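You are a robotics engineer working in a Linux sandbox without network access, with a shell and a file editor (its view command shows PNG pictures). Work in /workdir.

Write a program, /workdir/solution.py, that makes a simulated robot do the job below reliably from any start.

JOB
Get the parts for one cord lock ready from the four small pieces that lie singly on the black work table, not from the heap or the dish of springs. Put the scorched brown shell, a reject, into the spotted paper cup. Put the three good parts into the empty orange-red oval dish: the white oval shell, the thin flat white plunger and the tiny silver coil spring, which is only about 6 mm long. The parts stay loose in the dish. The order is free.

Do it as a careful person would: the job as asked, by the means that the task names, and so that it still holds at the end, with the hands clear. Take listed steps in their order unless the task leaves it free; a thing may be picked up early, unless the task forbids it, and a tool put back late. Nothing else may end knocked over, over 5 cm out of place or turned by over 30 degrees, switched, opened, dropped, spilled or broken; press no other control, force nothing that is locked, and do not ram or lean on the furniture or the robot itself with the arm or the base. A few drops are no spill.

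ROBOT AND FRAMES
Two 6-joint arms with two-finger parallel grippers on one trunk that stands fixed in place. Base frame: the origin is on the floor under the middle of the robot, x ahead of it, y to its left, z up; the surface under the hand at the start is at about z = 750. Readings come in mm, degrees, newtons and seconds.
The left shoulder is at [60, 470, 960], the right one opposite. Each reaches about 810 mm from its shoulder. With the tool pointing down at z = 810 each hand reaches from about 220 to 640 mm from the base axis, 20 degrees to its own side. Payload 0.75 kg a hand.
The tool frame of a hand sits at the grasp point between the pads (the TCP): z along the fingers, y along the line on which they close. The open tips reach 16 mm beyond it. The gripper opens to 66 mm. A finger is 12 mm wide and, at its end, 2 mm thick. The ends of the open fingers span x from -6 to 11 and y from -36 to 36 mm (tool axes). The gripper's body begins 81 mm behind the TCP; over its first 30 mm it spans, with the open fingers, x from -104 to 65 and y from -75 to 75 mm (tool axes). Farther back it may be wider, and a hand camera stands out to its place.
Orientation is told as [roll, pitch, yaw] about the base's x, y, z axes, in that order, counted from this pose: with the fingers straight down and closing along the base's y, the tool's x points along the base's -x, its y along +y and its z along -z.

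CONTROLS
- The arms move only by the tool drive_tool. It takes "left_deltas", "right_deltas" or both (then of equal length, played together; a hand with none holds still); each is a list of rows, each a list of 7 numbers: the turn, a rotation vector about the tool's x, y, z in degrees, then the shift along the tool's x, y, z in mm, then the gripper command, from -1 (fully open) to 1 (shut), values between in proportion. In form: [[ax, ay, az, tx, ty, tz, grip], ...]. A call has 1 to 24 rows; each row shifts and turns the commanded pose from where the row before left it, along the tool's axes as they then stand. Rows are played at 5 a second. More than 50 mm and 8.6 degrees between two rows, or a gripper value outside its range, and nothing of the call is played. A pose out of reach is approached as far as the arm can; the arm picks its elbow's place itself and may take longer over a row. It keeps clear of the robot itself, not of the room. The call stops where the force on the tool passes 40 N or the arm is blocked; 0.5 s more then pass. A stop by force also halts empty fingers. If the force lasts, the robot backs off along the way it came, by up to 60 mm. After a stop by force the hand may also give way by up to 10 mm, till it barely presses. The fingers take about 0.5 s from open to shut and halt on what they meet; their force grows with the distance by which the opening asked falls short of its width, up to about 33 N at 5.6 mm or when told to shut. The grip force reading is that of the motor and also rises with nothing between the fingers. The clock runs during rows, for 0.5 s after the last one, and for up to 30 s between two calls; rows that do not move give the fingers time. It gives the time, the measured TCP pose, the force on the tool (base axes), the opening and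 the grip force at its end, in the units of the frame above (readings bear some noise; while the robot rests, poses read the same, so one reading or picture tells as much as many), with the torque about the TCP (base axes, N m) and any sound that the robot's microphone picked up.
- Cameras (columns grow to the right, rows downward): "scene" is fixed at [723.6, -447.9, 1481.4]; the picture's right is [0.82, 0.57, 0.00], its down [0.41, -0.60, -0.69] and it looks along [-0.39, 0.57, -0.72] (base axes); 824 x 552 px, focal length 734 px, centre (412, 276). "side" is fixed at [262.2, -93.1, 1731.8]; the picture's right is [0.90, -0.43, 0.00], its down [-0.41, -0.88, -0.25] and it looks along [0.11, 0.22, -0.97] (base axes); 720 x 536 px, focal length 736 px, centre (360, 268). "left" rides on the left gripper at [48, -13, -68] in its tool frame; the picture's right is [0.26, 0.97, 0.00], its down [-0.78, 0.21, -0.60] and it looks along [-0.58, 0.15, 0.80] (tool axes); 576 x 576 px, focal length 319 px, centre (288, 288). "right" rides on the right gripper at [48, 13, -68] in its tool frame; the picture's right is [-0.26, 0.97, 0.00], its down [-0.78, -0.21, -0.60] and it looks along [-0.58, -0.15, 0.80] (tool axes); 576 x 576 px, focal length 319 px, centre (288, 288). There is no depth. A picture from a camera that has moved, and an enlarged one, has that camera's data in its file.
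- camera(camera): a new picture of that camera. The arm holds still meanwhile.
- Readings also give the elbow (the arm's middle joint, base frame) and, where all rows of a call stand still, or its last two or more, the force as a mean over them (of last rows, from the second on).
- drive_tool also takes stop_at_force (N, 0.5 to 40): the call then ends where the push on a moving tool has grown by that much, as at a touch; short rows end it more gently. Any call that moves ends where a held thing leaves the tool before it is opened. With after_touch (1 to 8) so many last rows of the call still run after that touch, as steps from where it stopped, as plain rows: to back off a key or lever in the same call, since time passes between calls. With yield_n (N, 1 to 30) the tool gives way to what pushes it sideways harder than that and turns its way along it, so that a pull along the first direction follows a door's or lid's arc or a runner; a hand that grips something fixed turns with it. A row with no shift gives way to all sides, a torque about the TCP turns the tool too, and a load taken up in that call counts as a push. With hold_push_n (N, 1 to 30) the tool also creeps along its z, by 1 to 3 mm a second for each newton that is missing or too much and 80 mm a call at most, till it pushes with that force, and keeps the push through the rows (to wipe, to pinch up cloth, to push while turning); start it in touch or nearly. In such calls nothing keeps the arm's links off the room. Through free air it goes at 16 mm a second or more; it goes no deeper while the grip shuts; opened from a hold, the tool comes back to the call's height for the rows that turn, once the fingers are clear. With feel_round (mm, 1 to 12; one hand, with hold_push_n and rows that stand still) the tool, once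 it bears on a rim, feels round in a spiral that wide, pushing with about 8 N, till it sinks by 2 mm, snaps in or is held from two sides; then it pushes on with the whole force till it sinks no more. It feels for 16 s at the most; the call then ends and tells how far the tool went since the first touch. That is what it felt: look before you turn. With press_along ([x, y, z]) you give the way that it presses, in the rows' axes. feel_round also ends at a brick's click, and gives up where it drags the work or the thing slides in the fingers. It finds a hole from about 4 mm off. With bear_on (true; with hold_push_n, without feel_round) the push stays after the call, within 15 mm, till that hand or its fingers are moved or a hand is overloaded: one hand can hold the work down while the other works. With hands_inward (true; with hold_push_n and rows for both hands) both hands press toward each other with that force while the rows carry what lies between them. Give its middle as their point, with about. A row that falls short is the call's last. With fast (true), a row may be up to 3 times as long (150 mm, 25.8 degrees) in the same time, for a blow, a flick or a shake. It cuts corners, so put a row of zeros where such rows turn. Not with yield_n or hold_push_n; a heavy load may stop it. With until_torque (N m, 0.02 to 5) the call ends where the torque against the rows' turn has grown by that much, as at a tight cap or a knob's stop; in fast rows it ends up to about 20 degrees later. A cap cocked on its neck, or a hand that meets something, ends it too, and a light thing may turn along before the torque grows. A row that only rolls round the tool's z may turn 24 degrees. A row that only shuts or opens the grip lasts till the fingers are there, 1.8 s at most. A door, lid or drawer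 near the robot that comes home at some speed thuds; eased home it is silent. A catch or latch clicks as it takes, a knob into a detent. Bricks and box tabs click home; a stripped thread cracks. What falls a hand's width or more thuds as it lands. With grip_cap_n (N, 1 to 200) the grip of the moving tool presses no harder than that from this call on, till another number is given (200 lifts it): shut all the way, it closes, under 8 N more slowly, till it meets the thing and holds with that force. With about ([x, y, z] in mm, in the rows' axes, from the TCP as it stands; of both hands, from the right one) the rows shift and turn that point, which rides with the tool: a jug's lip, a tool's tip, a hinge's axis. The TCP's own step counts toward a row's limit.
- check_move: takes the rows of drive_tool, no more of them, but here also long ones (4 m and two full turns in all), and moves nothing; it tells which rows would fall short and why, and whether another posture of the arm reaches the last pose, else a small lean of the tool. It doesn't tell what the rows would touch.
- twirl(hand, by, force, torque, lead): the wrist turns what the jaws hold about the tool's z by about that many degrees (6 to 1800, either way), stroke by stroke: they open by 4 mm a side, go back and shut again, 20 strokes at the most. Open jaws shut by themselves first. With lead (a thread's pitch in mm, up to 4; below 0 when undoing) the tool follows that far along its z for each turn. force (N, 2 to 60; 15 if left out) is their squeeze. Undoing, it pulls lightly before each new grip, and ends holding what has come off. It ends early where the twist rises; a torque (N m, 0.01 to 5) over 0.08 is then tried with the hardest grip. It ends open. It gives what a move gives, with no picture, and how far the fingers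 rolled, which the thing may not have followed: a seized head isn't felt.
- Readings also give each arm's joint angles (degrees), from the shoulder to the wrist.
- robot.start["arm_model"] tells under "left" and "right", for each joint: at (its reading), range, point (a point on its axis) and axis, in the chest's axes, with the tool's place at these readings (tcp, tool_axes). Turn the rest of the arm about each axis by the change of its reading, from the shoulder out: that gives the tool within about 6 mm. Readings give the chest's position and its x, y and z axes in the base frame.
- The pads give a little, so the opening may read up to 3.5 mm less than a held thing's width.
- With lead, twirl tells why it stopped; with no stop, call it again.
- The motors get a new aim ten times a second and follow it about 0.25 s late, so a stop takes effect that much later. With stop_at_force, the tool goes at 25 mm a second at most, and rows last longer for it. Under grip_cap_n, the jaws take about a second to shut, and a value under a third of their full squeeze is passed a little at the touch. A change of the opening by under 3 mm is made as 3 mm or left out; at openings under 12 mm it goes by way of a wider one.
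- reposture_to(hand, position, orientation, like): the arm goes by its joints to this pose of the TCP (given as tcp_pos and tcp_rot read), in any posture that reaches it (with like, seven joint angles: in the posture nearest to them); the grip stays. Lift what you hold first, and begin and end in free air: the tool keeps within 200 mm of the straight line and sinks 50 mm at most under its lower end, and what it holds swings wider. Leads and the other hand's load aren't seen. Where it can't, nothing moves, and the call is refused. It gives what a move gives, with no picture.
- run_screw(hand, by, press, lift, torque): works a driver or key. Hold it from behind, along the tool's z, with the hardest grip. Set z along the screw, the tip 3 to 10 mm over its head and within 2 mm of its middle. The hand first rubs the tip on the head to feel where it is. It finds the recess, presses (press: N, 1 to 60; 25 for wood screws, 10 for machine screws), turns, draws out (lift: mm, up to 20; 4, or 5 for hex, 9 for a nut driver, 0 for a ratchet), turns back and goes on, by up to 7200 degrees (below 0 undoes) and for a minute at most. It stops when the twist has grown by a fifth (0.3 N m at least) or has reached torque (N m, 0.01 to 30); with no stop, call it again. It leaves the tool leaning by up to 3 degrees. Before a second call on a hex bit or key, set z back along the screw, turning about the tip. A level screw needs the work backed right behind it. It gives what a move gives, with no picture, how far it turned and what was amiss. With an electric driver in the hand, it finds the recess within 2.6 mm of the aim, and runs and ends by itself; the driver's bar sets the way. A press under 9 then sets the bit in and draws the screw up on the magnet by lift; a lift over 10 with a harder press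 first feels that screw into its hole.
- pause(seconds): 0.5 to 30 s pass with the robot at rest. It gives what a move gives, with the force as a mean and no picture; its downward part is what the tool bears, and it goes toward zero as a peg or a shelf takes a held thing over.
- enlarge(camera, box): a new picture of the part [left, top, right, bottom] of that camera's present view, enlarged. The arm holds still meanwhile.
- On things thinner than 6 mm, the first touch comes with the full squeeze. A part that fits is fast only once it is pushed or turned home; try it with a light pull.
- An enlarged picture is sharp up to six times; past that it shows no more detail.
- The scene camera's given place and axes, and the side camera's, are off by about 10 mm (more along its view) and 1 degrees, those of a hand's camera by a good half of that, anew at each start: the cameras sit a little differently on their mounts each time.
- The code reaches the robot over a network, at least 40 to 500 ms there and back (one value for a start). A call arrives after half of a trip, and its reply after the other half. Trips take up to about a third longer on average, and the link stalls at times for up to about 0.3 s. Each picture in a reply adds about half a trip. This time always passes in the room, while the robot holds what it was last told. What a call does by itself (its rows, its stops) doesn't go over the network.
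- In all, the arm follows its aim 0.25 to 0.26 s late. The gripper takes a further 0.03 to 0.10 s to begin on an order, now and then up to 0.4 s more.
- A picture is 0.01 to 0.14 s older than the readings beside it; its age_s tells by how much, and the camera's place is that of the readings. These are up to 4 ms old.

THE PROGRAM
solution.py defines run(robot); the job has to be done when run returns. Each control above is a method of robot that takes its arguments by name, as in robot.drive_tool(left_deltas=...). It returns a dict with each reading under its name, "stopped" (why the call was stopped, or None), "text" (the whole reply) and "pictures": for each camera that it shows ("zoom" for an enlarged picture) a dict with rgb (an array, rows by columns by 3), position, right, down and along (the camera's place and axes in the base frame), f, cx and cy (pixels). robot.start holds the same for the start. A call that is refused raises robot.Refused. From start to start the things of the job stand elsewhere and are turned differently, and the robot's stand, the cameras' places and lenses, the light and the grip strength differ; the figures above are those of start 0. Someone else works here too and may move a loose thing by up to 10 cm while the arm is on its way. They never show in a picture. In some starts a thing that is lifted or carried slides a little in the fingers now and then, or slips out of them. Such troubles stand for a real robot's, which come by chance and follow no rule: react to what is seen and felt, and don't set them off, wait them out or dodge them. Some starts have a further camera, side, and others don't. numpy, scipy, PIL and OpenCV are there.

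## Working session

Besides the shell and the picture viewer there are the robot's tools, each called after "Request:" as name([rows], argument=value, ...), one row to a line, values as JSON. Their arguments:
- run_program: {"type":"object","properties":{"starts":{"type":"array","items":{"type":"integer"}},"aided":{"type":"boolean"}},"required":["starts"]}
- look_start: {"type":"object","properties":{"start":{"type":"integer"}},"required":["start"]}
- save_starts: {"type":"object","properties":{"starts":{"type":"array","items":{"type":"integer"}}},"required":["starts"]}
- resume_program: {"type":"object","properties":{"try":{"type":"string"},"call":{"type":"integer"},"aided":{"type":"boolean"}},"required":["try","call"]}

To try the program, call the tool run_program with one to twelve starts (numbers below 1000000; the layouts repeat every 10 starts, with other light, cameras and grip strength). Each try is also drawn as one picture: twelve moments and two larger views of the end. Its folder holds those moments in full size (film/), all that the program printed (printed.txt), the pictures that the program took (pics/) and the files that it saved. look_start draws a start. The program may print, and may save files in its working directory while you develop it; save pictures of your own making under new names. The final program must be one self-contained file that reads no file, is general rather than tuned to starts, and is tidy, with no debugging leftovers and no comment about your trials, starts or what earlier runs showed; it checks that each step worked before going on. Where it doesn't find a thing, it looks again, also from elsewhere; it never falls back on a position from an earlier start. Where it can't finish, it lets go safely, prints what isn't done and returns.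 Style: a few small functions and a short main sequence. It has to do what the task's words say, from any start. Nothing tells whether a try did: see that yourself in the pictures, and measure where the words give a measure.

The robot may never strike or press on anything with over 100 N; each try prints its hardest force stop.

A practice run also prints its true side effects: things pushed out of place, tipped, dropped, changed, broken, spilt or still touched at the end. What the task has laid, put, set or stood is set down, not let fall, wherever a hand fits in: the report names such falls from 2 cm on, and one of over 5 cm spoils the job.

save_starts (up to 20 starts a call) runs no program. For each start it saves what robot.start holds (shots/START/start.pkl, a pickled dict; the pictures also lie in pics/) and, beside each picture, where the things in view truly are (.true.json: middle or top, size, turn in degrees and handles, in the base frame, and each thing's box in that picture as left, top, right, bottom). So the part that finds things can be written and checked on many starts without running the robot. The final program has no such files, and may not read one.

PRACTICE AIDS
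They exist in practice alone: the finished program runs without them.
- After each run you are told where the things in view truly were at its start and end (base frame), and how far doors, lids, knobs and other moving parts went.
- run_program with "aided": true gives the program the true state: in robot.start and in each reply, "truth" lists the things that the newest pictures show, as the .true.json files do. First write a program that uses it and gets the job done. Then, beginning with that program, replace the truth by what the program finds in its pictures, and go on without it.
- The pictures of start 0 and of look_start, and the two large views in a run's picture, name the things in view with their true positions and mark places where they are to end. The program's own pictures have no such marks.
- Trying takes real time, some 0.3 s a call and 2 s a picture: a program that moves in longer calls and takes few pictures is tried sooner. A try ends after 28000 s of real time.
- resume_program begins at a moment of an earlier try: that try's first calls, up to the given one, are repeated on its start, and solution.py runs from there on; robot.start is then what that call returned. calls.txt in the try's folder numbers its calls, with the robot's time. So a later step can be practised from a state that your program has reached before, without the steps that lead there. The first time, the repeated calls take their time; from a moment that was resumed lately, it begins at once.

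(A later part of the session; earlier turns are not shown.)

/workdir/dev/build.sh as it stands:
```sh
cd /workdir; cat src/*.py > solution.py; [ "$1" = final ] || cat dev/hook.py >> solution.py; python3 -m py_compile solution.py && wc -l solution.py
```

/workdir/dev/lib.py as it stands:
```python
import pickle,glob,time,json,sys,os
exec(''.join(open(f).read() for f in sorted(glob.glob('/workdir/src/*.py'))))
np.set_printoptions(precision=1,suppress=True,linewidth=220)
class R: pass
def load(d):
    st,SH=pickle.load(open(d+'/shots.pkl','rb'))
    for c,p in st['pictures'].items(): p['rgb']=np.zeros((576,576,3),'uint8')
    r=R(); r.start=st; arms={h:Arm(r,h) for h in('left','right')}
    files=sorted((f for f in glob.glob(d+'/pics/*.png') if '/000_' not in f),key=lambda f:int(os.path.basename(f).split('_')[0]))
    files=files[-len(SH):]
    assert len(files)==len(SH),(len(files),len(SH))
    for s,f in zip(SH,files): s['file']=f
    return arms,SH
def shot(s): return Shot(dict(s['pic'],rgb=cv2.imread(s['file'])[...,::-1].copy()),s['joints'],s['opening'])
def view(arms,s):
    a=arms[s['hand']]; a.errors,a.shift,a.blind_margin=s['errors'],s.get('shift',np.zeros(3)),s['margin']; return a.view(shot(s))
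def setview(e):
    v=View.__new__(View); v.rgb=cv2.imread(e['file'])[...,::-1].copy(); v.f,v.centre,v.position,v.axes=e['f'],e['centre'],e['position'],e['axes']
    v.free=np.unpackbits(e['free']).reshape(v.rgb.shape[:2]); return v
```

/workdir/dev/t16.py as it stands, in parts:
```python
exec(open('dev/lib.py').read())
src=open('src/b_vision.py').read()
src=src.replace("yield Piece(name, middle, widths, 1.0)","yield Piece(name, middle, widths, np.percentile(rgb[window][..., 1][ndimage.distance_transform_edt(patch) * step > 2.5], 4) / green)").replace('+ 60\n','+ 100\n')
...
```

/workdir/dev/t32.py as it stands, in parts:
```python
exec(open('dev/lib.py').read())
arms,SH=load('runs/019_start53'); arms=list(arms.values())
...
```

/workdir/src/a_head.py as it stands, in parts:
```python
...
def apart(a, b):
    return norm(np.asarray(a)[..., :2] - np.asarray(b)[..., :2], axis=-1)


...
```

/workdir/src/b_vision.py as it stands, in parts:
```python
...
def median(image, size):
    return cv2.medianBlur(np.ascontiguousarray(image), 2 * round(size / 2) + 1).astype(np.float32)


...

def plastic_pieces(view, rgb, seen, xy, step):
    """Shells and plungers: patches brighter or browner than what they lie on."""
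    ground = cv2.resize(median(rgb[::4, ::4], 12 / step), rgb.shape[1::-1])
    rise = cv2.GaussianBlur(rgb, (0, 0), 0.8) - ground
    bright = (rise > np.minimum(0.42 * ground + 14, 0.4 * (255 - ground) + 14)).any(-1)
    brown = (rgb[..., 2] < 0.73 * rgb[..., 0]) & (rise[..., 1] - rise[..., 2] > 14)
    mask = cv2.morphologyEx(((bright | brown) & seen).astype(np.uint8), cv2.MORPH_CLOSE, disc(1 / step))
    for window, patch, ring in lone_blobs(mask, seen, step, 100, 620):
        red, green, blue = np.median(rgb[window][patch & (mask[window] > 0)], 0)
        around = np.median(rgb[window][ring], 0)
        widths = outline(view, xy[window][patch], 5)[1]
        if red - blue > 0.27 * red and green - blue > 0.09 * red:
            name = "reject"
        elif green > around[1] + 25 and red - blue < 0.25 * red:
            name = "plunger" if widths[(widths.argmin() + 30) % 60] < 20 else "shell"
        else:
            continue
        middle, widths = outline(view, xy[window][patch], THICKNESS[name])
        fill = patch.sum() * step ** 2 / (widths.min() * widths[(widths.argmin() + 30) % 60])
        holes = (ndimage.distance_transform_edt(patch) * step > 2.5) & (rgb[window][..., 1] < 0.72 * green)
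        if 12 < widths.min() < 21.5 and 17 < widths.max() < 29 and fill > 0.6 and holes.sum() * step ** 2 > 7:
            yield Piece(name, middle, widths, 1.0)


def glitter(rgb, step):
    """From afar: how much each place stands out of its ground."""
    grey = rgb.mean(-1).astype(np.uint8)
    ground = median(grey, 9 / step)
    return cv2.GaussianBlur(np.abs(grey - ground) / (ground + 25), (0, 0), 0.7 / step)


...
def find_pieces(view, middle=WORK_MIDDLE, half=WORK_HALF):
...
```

View /workdir/pics/v.png

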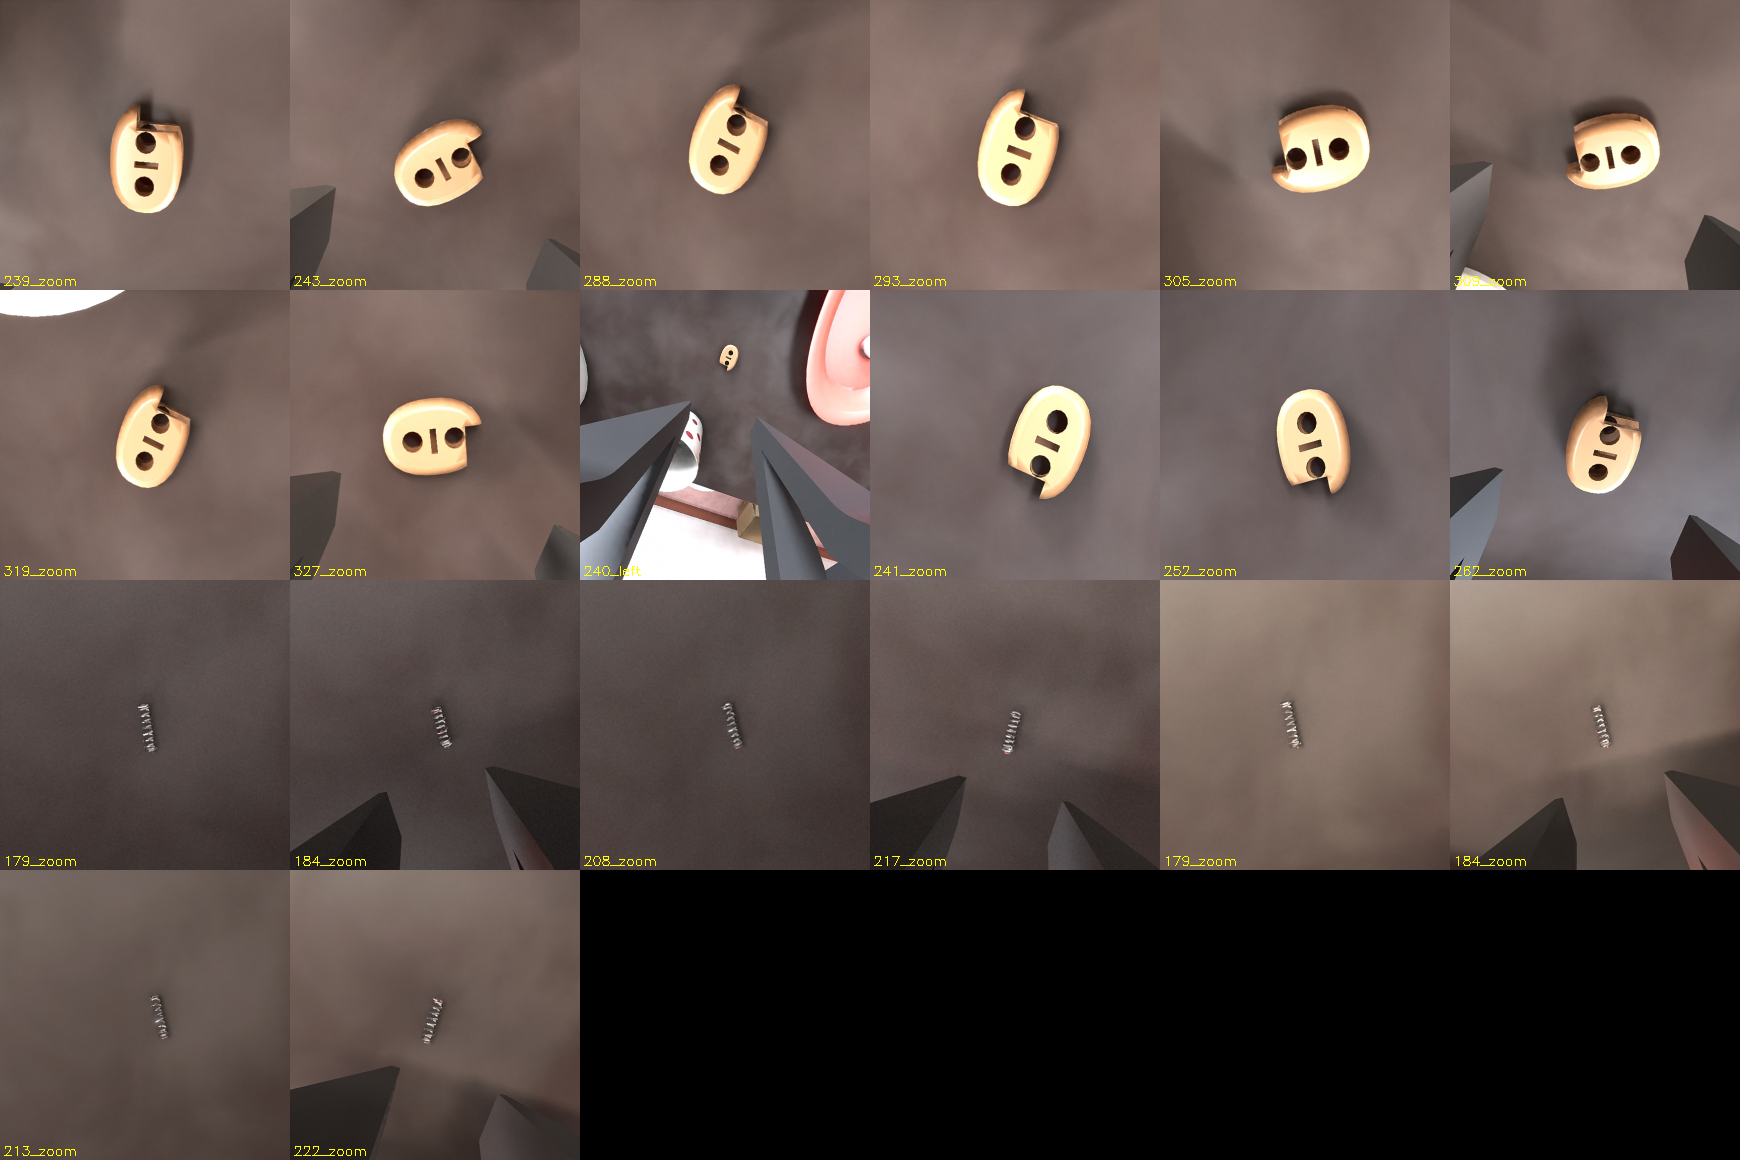

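```bash
cd /workdir; sh dev/build.sh; cat > dev/t33.py <<'E'
exec(open('dev/lib.py').read())
import re
src=open('src/b_vision.py').read()
f=src[src.index('def plastic_pieces'):src.index('def glitter')].replace("        if red - blue > 0.27","        LOG.append((xy[window][patch].mean(0),(red,green,blue),around,np.percentile(((rgb[window][...,0]-1.0*rgb[window][...,2])/(rgb[window][...,0]+1.0))[patch & (mask[window] > 0)],[50,70,85])))\n        if red - blue > 0.27")
exec(f); LOG=[]; R=[]
def springs(*a): return []
for d in sorted(glob.glob('runs/01[0-9]_*')+glob.glob('runs/020_*')):
    try: arms,SH=load(d)
    except Exception: continue
    for s in SH[:70]:
        if not s['args'] or s['args'][1]!=32: continue
        v=view(arms,s); LOG.clear(); find_pieces(v,s['args'][0][:2],41.6)
        for xy,c,ar,w in LOG:
            n=min(('shell','plunger','reject'),key=lambda n:apart(xy,s['truth'].get(n,(0,0))))
            if apart(xy,s['truth'].get(n,(0,0)))<25: R.append((n,d[5:],s['n'],c,ar,w))
pickle.dump(R,open('dev/col.pkl','wb'))
E
python3 dev/t33.py; python3 - <<'E'
import pickle,numpy as np,cv2
np.set_printoptions(precision=2,suppress=True,linewidth=200)
R=pickle.load(open('/workdir/dev/col.pkl','rb'))
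for n in ('reject','shell','plunger'):
    r=[x for x in R if x[0]==n]; c=np.array([x[3] for x in r],float); rb=(c[:,0]-c[:,2])/c[:,0]; gb=(c[:,1]-c[:,2])/c[:,0]
    q=[0,1,5,50,95,99,100]
    print(n,len(r),'r-b',np.percentile(rb,q),'g-b',np.percentile(gb,q))
    for i in (np.argsort(rb)[:6] if n=='reject' else np.argsort(-rb)[:6]): print('   ',r[i][1:3],c[i],r[i][4],r[i][5])
for f in ('021_start1322/pics/293_zoom','021_start1322/pics/288_zoom','021_start1322/pics/305_zoom','021_start1322/pics/309_zoom','021_start1766/pics/241_zoom','021_start1766/pics/252_zoom'):
    im=cv2.imread('/workdir/runs/'+f+'.png')[...,::-1]; m=im[...,0]>200; m[:120]=0;m[450:]=0;m[:,:150]=0; c=np.median(im[m],0); print(f,c,(c[0]-c[2])/c[0],(c[1]-c[2])/c[0],np.median(im[150:180,100:400].reshape(-1,3),0))
E
```

```text
1007 solution.pyTraceback (most recent call last):
  File "<stdin>", line 5, in <module>
IndexError: too many indices for array: array is 1-dimensional, but 2 were indexed
```

Request:
run_program(starts=[1100,1211,1322], aided=true)

```text
start 1100: the program ran to its end; ended at 445 s after 330 calls; force stops 0; side effects: none; picture: runs/022_start1100/film.png
truly, at the start (base frame, mm): scorched reject shell middle [550.0, 30.0, 754.0], turned 90.0 degrees; spotted paper cup middle [600.0, 116.0, 788.0], turned -15.0 degrees; cord lock shell middle [370.0, 120.0, 754.0], turned 180.0 degrees; orange dish middle [426.0, -56.0, 763.0], turned -89.0 degrees; cord lock plunger middle [290.0, -110.0, 752.0], turned 0.0 degrees; bench scale tare button middle [534.0, -185.0, 769.0], slid to -0.0 (shut 0.0, open 2.0); bench scale middle [620.0, -130.0, 759.0], turned -90.0 degrees; parts scoop middle [598.0, -262.0, 771.0], turned 180.0 degrees
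truly, at the end (base frame, mm): scorched reject shell middle [601.0, 112.0, 758.0], turned 143.0 degrees; spotted paper cup middle [599.0, 116.0, 788.0], turned -13.0 degrees; cord lock shell middle [416.0, -15.0, 758.0], turned 154.0 degrees; orange dish middle [426.0, -59.0, 763.0], turned -88.0 degrees; cord lock plunger middle [425.0, -96.0, 756.0], turned 0.0 degrees; small spring middle [420.0, -63.0, 755.0], turned 90.0 degrees; spring stock bag middle [572.0, -445.0, 761.0]; shell stock bag middle [569.0, -552.0, 766.0]; bench scale tare button middle [534.0, -185.0, 769.0], slid to -0.0 (shut 0.0, open 2.0); parts scoop middle [598.0, -262.0, 771.0], turned 180.0 degrees; plastic tub middle [605.0, -650.0, 793.0], turned 90.0 degrees
truly, parts that move: bench scale tare button slides from 0 (shut) to 2 (open) mm: -0 at the start, -0 to -0 on the way, -0 at the end; work lamp switch slides from 0 (shut) to 2 (open) mm: -0 at the start, -0 to -0 on the way, -0 at the end
All four pieces are in place.

start 1211: the program ran to its end; ended at 310 s after 288 calls; force stops 0; side effects: none; picture: runs/022_start1211/film.png
truly, at the start (base frame, mm): scorched reject shell middle [500.0, 80.0, 754.0], turned 90.0 degrees; spotted paper cup middle [436.0, 232.0, 788.0], turned 27.0 degrees; cord lock shell middle [320.0, 170.0, 754.0], turned 180.0 degrees; orange dish middle [338.0, -74.0, 763.0], turned 82.0 degrees; cord lock plunger middle [240.0, -60.0, 752.0], turned 0.0 degrees; bench scale tare button middle [484.0, -135.0, 769.0], slid to -0.0 (shut 0.0, open 2.0); bench scale middle [570.0, -80.0, 759.0], turned -90.0 degrees; parts scoop middle [548.0, -212.0, 771.0], turned 180.0 degrees; spring stock bag middle [522.0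, -395.0, 761.0]; work lamp middle [730.0, 61.0, 978.0], turned 0.0 degrees
truly, at the end (base frame, mm): scorched reject shell middle [430.0, 243.0, 758.0], turned 90.0 degrees; spotted paper cup middle [433.0, 233.0, 788.0], turned 25.0 degrees; cord lock shell middle [342.0, -31.0, 758.0], turned 173.0 degrees; orange dish middle [338.0, -70.0, 763.0], turned 82.0 degrees; cord lock plunger middle [332.0, -107.0, 756.0], turned 1.0 degrees; small spring middle [335.0, -75.0, 755.0], turned 90.0 degrees; spring stock bag middle [522.0, -395.0, 761.0]; shell stock bag middle [519.0, -502.0, 766.0]; plastic tub middle [555.0, -600.0, 793.0], turned 90.0 degrees; parts scoop middle [548.0, -212.0, 771.0], turned 180.0 degrees; bench scale tare button middle [484.0, -135.0, 769.0], slid to -0.0 (shut 0.0, open 2.0); clear cup middle [655.0, -415.0, 785.0], turned 90.0 degrees; cord lock plunger middle [630.0, -576.0, 752.0], turned 50.0 degrees
truly, parts that move: bench scale tare button slides from 0 (shut) to 2 (open) mm: -0 at the start, -0 to -0 on the way, -0 at the end; work lamp switch slides from 0 (shut) to 2 (open) mm: -0 at the start, -0 to -0 on the way, -0 at the end
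All four pieces are in place.

start 1322: the program ran to its end; ended at 517 s after 334 calls; force stops 0; side effects: none; picture: runs/022_start1322/film.png
truly, at the start (base frame, mm): scorched reject shell middle [500.0, 130.0, 754.0], turned 90.0 degrees; spotted paper cup middle [429.0, 149.0, 788.0], turned -114.0 degrees; cord lock shell middle [320.0, 220.0, 754.0], turned -180.0 degrees; orange dish middle [327.0, -42.0, 763.0], turned 91.0 degrees; cord lock plunger middle [240.0, -10.0, 752.0], turned 0.0 degrees; bench scale tare button middle [484.0, -85.0, 769.0], slid to -0.0 (shut 0.0, open 2.0); bench scale middle [570.0, -30.0, 759.0], turned -90.0 degrees; parts scoop middle [548.0, -162.0, 771.0], turned -180.0 degrees; work lamp middle [730.0, 111.0, 978.0], turned 0.0 degrees; spring stock bag middle [522.0, -345.0, 761.0]
truly, at the end (base frame, mm): scorched reject shell middle [422.0, 152.0, 758.0], turned 139.0 degrees; spotted paper cup middle [428.0, 149.0, 788.0], turned -113.0 degrees; cord lock shell middle [327.0, 2.0, 758.0], turned -178.0 degrees; orange dish middle [327.0, -40.0, 763.0], turned 91.0 degrees; cord lock plunger middle [336.0, -78.0, 756.0], turned -10.0 degrees; small spring middle [327.0, -37.0, 755.0], turned 93.0 degrees; shell stock bag middle [519.0, -451.0, 766.0]; spring stock bag middle [522.0, -345.0, 761.0]; plastic tub middle [555.0, -550.0, 793.0], turned 90.0 degrees; lid middle [280.0, -750.0, 809.0], turned 90.0 degrees; lidded box middle [280.0, -750.0, 780.0], turned 90.0 degrees; clear cup middle [655.0, -365.0, 785.0], turned 90.0 degrees; cord lock plunger middle [630.0, -526.0, 752.0], turned 50.0 degrees; parts scoop middle [548.0, -162.0, 771.0], turned -180.0 degrees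; cord lock plunger middle [635.0, -566.0, 752.0], turned 70.0 degrees; bench scale tare button middle [484.0, -85.0, 769.0], slid to -0.0 (shut 0.0, open 2.0)
truly, parts that move: bench scale tare button slides from 0 (shut) to 2 (open) mm: -0 at the start, -0 to -0 on the way, -0 at the end; work lamp switch slides from 0 (shut) to 2 (open) mm: -0 at the start, -0 to -0 on the way, -0 at the end
All four pieces are in place.
```

```bash
cd /workdir; sed -i 's/; R=\[\]/; RR=[]/; s/R.append/RR.append/; s/dump(R,/dump(RR,/; s/runs\/020_\*/runs\/02[02]_*/' dev/t33.py; python3 dev/t33.py; python3 - <<'E'
import pickle,numpy as np,cv2
np.set_printoptions(precision=2,suppress=True,linewidth=200)
R=pickle.load(open('/workdir/dev/col.pkl','rb'))
for n in ('reject','shell','plunger'):
    r=[x for x in R if x[0]==n]; c=np.array([x[3] for x in r],float); rb=(c[:,0]-c[:,2])/c[:,0]; gb=(c[:,1]-c[:,2])/c[:,0]
    q=[0,1,5,50,95,99,100]
    print(n,len(r),'r-b',np.percentile(rb,q),'g-b',np.percentile(gb,q))
    for i in (np.argsort(rb)[:6] if n=='reject' else np.argsort(-gb)[:6]): print('   ',r[i][1:3],c[i],r[i][4],r[i][5])
for f in ('021_start1322/pics/293_zoom','021_start1322/pics/288_zoom','021_start1322/pics/305_zoom','021_start1322/pics/309_zoom','021_start1766/pics/241_zoom','021_start1766/pics/252_zoom'):
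    im=cv2.imread('/workdir/runs/'+f+'.png')[...,::-1]; m=im[...,0]>200; m[:120]=0;m[450:]=0;m[:,:150]=0; c=np.median(im[m],0); print(f,c,(c[0]-c[2])/c[0],(c[1]-c[2])/c[0],np.median(im[100:130,100:400].reshape(-1,3),0))
E
```

```text
reject 256 r-b [0.19 0.31 0.34 0.45 0.53 0.54 0.56] g-b [0.07 0.15 0.17 0.2  0.25 0.25 0.25]
    ('020_start66', 228) [111.  98.  90.] [63. 44. 32.] [0.19 0.2  0.2 ]
    ('012_start32', 446) [241. 214. 170.] [92. 83. 81.] [0.29 0.31 0.38]
    ('012_start32', 451) [252. 221. 175.] [97. 90. 90.] [0.31 0.34 0.43]
    ('014_start59', 323) [245. 219. 170.] [92. 82. 79.] [0.31 0.39 0.45]
    ('014_start41', 210) [254. 240. 176.] [127. 110. 104.] [0.31 0.4  0.5 ]
    ('014_start59', 327) [246. 218. 169.] [92. 82. 79.] [0.31 0.37 0.43]
shell 240 r-b [-0.1  -0.08 -0.05  0.    0.04  0.06  0.08] g-b [-0.04 -0.04 -0.02  0.    0.02  0.03  0.04]
    ('013_start47', 92) [254. 244. 234.] [244.  87.  66.] [0.08 0.11 0.23]
    ('013_start45', 89) [254. 253. 246.] [252.  84.  61.] [0.03 0.07 0.23]
    ('013_start45', 265) [254. 249. 242.] [249.  82.  60.] [0.05 0.09 0.23]
    ('013_start57', 93) [238. 233. 227.] [229.  87.  67.] [0.05 0.07 0.18]
    ('010_start16', 263) [236. 229. 224.] [225.  81.  60.] [0.05 0.09 0.2 ]
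    ('019_start53', 45) [251. 247. 242.] [82. 68. 62.] [0.04 0.04 0.06]
plunger 248 r-b [-0.12 -0.08 -0.05  0.    0.08  0.16  0.19] g-b [-0.06 -0.03 -0.02  0.    0.03  0.04  0.05]
    ('011_start24', 97) [255. 236. 223.] [87. 66. 59.] [0.12 0.12 0.13]
    ('011_start24', 101) [249. 225. 213.] [80. 61. 55.] [0.14 0.14 0.15]
    ('011_start24', 143) [254. 224. 212.] [242.  91.  72.] [0.16 0.17 0.17]
    ('011_start12', 106) [170.  151.  144.5] [39. 30. 26.] [0.13 0.19 0.2 ]
    ('019_start51', 101) [238. 224. 216.] [83. 69. 63.] [0.09 0.09 0.1 ]
    ('011_start15', 143) [246. 236. 228.] [237.  96.  75.] [0.07 0.07 0.08]
021_start1322/pics/293_zoom [255. 253. 191.] 0.25098039215686274 0.24313725490196078 [137. 115. 107.]
021_start1322/pics/288_zoom [255. 235. 178.] 0.30196078431372547 0.2235294117647059 [128. 107. 100.]
021_start1322/pics/305_zoom [255. 248. 195.] 0.23529411764705882 0.20784313725490197 [128. 109. 101.]
021_start1322/pics/309_zoom [255. 247. 199.] 0.2196078431372549 0.18823529411764706 [123. 104.  96.]
021_start1766/pics/241_zoom [255. 250. 195.] 0.23529411764705882 0.21568627450980393 [121. 108. 108.]
021_start1766/pics/252_zoom [255. 233. 181.] 0.2901960784313726 0.20392156862745098 [111.  99.  99.]
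```

```bash
cd /workdir; for s in 1100 1211; do echo == $s; awk '/plan_grasp right spring/{f=1} f{print} /take .* spring/{exit}' runs/022_start$s/log.txt | grep -v "plan_release\|shot\|find_cup" | cut -c1-175 | tail -22; done
```

```text
== 1100
150 199s plan_grasp left spring -> plan left c0.7 tip[286.7  -2.8 750. ] aim[0. 0. 0.] o19.4 cpu0.3
151 204s     open r 19.4 -> 21.1 0.1 h173.8
152 207s     step r to [286.7  -2.8 865. ] [0. 0. 0.] err [ 4.9  1.7 17.8] [ 1.8  0.5 -0.2] h132.5 f [0.6 1.4 4.3] w21.1
154 207s close_look right spring -> spring[286.7  -2.8] w2.9@90/10.2 s19.9 err[-1.3 -2.8] cpu0.0
154 207s plan_grasp right spring -> plan right c0.6 tip[286.7  -2.8 750. ] aim[0. 0. 0.] o18.4 cpu0.3
155 209s     open r 18.4 -> 18.0 0.0 h130.4
156 211s     step r to [286.7  -2.8 850. ] [0. 0. 0.] err [-0.2  2.   4.3] [ 0.2  0.2 -0.3] h104.2 f [0.5 4.1 5.5] w18.0
157 212s     step r to [286.7  -2.8 794. ] [0. 0. 0.] err [ 0.2 -1.1 -0.4] [0.1 0.1 0.1] h43.6 f [0.3 4.2 5.8] w18.0
158 212s close_look right spring -> spring[287.   -0.8] w2.9@90/10.4 s20.4 err[-1.  -0.8] cpu0.0
159 213s     step r to [287.   -0.8 784.6] [0. 0. 0.] err [ 0.1 -3.4 -4.4] [-0.4 -0.7  0.1] h30.1 f [ -7.7 -18.1   1.8] w18.0
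160 214s     step r to [287.   -0.8 771.3] [0. 0. 0.] err [ 0.9 -0.9  0.2] [-0.1 -0.3  0. ] h21.4 f [ -3.6 -10.3   3.7] w18.0
161 215s     step r to [287.   -0.8 764.4] [0. 0. 0.] err [0.2 2.6 2.3] [ 0.2  0.3 -0.1] h16.6 f [-0.5 -1.5  4.1] w18.0
162 216s     step r to [287.   -0.8 761.1] [0. 0. 0.] err [-0.9  1.2  0.6] [ 0.1  0.4 -0.1] h11.7 f [1.2 3.7 4.7] w18.0
163 217s     step r to [287.   -0.8 757.9] [0. 0. 0.] err [-2.  -1.6 -2.8] [-0.3 -0.3 -0.1] h5.0 f [ -8.  -14.7   3.5] w18.0
164 218s     step r to [287.   -0.8 752.6] [0. 0. 0.] err [-0.8 -0.9 -1. ] [-0.3 -0.4 -0.1] h1.5 f [ -9.9 -18.    5.7] w18.3
165 219s     step r to [287.   -0.8 749.1] [0. 0. 0.] err [-0.2  0.3  2.5] [-0.1 -0.1 -0.1] h1.5 f [ 1.8  6.2 12.1] w19.4
169 223s     lift [0.6 1.6 0.1] 4 push-2.9
169 223s reach_for spring -> plan right c0.6 tip[286.7  -2.8 750. ] aim[0. 0. 0.] o18.4 cpu1.5
170 226s     open r 0.0 -> 2.2 11.6 h1.6
173 229s     lift [1.3 0.8 3.5] 3 push-7.8
174 230s     step r to [290.5   3.  794. ] [0.8 1.  0.5] err [-1.2 -1.9 -1.3] [-0.1 -0.2 -0. ] h42.6 f [-0.4 -0.9 -8.2] w2.2
174 230s take right spring -> None cpu0.0
== 1211
157 177s     step r to [245.   48.9 865. ] [-4.  0.  0.] err [ 1.7 -4.6 -3.6] [ 0.5 -0.6 -0. ] h110.9 f [-10.5 -26.5  -3.5] w18.6
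159 177s close_look right spring -> spring[237.5  46.5] w2.8@90/10.4 s31.3 err[-0.5 -3.5] cpu0.0
159 177s plan_grasp right spring -> plan right c1.2 tip[237.5  46.5 750. ] aim[-4.  0.  0.] o18.3 cpu0.3
160 179s     open r 18.3 -> 18.6 0.1 h110.9
161 180s     step r to [244.5  46.5 850. ] [-4.  0.  0.] err [1.5 3.6 5.7] [ 0.4  0.6 -0.1] h105.3 f [3.2 6.4 6.4] w18.6
162 181s     step r to [240.6  46.5 794. ] [-4.  0.  0.] err [-2.4 -0.8  0.7] [-0.1  0.2 -0. ] h44.3 f [3.1 5.6 5.5] w18.6
163 181s close_look right spring -> spring[238.1  48.3] w2.4@90/10.4 s38.4 err[ 0.1 -1.7] cpu0.0
164 182s     step r to [238.1  48.3 785.7] [-4.  0.  0.] err [-0.9 -4.5 -5.7] [-0.5 -0.8  0. ] h29.4 f [ -9.4 -23.7   2.8] w18.6
165 183s     step r to [238.1  48.3 771. ] [-4.  0.  0.] err [-0.5 -0.8  0.7] [-0.2 -0.2  0. ] h21.3 f [ -9.2 -23.7   3.3] w18.6
166 184s     step r to [238.1  48.3 764.6] [-4.  0.  0.] err [-0.2  0.3 -0.6] [-0.1 -0.2  0. ] h13.6 f [ -9.1 -23.4   3.2] w18.6
167 184s     step r to [238.1  48.3 759.5] [-4.  0.  0.] err [1.4 4.1 1. ] [ 0.3  0.8 -0. ] h10.0 f [3.  7.9 3.6] w18.6
168 185s     step r to [238.1  48.3 757.2] [-4.  0.  0.] err [1.4 3.1 2.5] [0.3 0.7 0.3] h9.2 f [0.8 3.1 4.1] w18.6
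169 186s     step r to [238.1  48.3 756.6] [-4.  0.  0.] err [ 0.3 -0.1 -0.3] [-0.  -0.2  0.2] h5.9 f [0.6 3.  4.3] w18.6
170 187s     step r to [238.1  48.3 753.8] [-4.  0.  0.] err [-0.4 -1.5  0.4] [-0.2 -0.4  0.1] h3.8 f [1.1 4.4 4.9] w18.6
171 188s     step r to [238.1  48.3 751.7] [-4.  0.  0.] err [ 0.  -0.5  0.2] [-0.   0.  -0.1] h1.5 f [3.2 5.9 8.4] w18.8
172 189s     step r to [238.1  48.3 749.4] [-4.  0.  0.] err [ 0.  -0.4  2.5] [-0.   0.1 -0.1] h1.5 f [-0.6 -3.7  9.3] w19.0
175 191s     lift [ 0.1 -0.2  0.1] 3 push1.8
175 191s reach_for spring -> plan right c1.2 tip[237.5  46.5 750. ] aim[-4.  0.  0.] o18.3 cpu1.5
176 193s     open r 0.0 -> 2.3 12.2 h1.5
182 198s     lift [1.1 2.6 5.5] 6 push-7.9
183 199s     step r to [239.2  50.  794. ] [-3.7  0.6 -0.4] err [-0.9 -1.3 -2.8] [-0.1 -0.1  0.3] h40.8 f [ 0.1 -3.8 -8.5] w2.3
183 199s take right spring -> None cpu0.0
```

```bash
cd /workdir; sed -n 148,174p runs/021_start1100/calls.txt | tr '\n' ';'; echo; sed -n 150,190p runs/021_start1211/calls.txt | tr '\n' ';'; cat > solution.py <<'E'
def run(robot):
    s=robot.start
    print({k:s[k] for k in s if k.startswith('right_') or k in('time','stopped')})
E
```

```text
148 202.1 s camera;149 207.2 s drive_tool;150 209.2 s drive_tool;151 209.5 s camera;152 210.2 s enlarge;153 211.8 s drive_tool;154 213.2 s drive_tool;155 214.6 s drive_tool;156 214.8 s enlarge;157 216.0 s drive_tool;158 217.0 s drive_tool;159 218.0 s drive_tool;160 219.0 s drive_tool;161 220.0 s drive_tool;162 221.0 s drive_tool;163 222.0 s drive_tool;164 223.0 s drive_tool;165 224.1 s drive_tool;166 225.2 s drive_tool;167 226.2 s drive_tool;168 227.9 s drive_tool;169 229.5 s drive_tool;170 230.6 s drive_tool;171 232.2 s drive_tool;172 234.2 s drive_tool;173 234.4 s camera;174 238.4 s drive_tool;
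150 171.4 s camera;151 175.5 s drive_tool;152 177.5 s drive_tool;153 177.6 s camera;154 178.1 s enlarge;155 179.5 s drive_tool;156 180.3 s drive_tool;157 181.5 s drive_tool;158 181.6 s enlarge;159 182.6 s drive_tool;160 183.4 s drive_tool;161 184.2 s drive_tool;162 185.0 s drive_tool;163 185.8 s drive_tool;164 186.7 s drive_tool;165 187.5 s drive_tool;166 188.3 s drive_tool;167 189.1 s drive_tool;168 189.9 s drive_tool;169 190.7 s drive_tool;170 192.5 s drive_tool;171 193.3 s drive_tool;172 194.2 s drive_tool;173 195.0 s drive_tool;174 195.8 s drive_tool;175 196.8 s drive_tool;176 197.8 s drive_tool;177 199.1 s drive_tool;178 200.5 s drive_tool;179 202.5 s drive_tool;180 202.6 s camera;181 206.1 s drive_tool;182 207.1 s drive_tool;183 210.5 s drive_tool;184 210.6 s camera;185 211.0 s enlarge;186 215.0 s drive_tool;187 216.8 s drive_tool;188 216.9 s camera;189 217.3 s enlarge;190 218.7 s drive_tool;
```

Request:
resume_program(try="021_start1100", call=168)

```text
start 1100: the program ran to its end; ended at 228 s after 0 calls; force stops 1, the hardest at 40 N; side effects: spring is still touched; spring/coil is still touched; picture: runs/023_start1100/film.png
truly, at the start (base frame, mm): scorched reject shell middle [550.0, 30.0, 754.0], turned 90.0 degrees; spotted paper cup middle [600.0, 116.0, 788.0], turned -15.0 degrees; cord lock shell middle [370.0, 120.0, 754.0], turned 180.0 degrees; orange dish middle [426.0, -56.0, 763.0], turned -89.0 degrees; cord lock plunger middle [290.0, -110.0, 752.0], turned 0.0 degrees; bench scale tare button middle [534.0, -185.0, 769.0], slid to -0.0 (shut 0.0, open 2.0); bench scale middle [620.0, -130.0, 759.0], turned -90.0 degrees; parts scoop middle [598.0, -262.0, 771.0], turned 180.0 degrees
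truly, at the end (base frame, mm): scorched reject shell middle [550.0, 30.0, 754.0], turned 90.0 degrees; spotted paper cup middle [600.0, 116.0, 788.0], turned -15.0 degrees; cord lock shell middle [419.0, -11.0, 758.0], turned 157.0 degrees; orange dish middle [426.0, -55.0, 763.0], turned -88.0 degrees; cord lock plunger middle [425.0, -93.0, 756.0], turned 0.0 degrees; small spring middle [288.0, 4.0, 751.0], turned 90.0 degrees; bench scale tare button middle [534.0, -185.0, 769.0], slid to -0.0 (shut 0.0, open 2.0); bench scale middle [620.0, -130.0, 759.0], turned -90.0 degrees; parts scoop middle [598.0, -262.0, 771.0], turned 180.0 degrees
truly, parts that move: bench scale tare button slides from 0 (shut) to 2 (open) mm: -0 at the start, -0 to -0 on the way, -0 at the end; work lamp switch slides from 0 (shut) to 2 (open) mm: -0 at the start, -0 to -0 on the way, -0 at the end
{'stopped': 'stopped in row 2 (right hand): the force on the tool passed its limit at 40 N (the readings are from after the stop); the commanded pose is now the measured one', 'time': 227.9, 'right_tcp_pos': [293.4, 3.8, 768.4], 'right_tcp_rot': [1.3, -1.4, 3.2], 'right_force': [2.3, 7.1, 2.1], 'right_mean force': [-0.03, 0.43, 1.05], 'right_ft_torque': [-0.24, 0.14, -0.03], 'right_gripper_width': 0.0, 'right_finger_force': 19.5, 'right_joint angles': [64.0, 47.7, 0.0, 72.2, -0.6, 58.3, 61.0], 'right_elbow': [175.0, -234.9, 1117.9]}
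```

```bash
cd /workdir; ls; ls dev src; cat dev/build.sh; wc -l src/*; grep -n "0.27 \* red" -n src/*.py
```

```text
__pycache__
camrel.py
dev
mont.py
pics
runs
shots
solution.py
src
src_v1
start0
summ.py
dev:
base.py
build.sh
col.pkl
col.py
e1.py
e2.py
e3.py
ed.py
final_a.py
fit1.py
fit2.py
hook.py
lag.py
lib.py
mkset.py
mkspr.py
obs.pkl
pose_err.py
r0.pkl
r1.pkl
scen.py
scen2.py
set.pkl
sheet.py
shelf.py
show.py
spr.py
sum.py
t1.py
t10.py
t11.py
t12.py
t13.py
t14.py
t15.py
t16.py
t17.py
t18.py
t19.py
t2.py
t20.py
t21.py
t22.py
t23.py
t24.py
t25.py
t26.py
t27.py
t28.py
t29.py
t3.py
t30.py
t31.py
t32.py
t33.py
t5.py
t6.py
t7.py
t8.py
t9.py
tv.py
w0.pkl
w1.pkl
zoom.pkl

src:
a_head.py
b_vision.py
c_arm.py
d_plan.py
e_look.py
f_job.py
cd /workdir; cat src/*.py > solution.py; [ "$1" = final ] || cat dev/hook.py >> solution.py; python3 -m py_compile solution.py && wc -l solution.py
   98 src/a_head.py
  249 src/b_vision.py
  146 src/c_arm.py
  124 src/d_plan.py
  179 src/e_look.py
  143 src/f_job.py
  939 total
src/b_vision.py:89:        if red - blue > 0.27 * red and green - blue > 0.09 * red:
```

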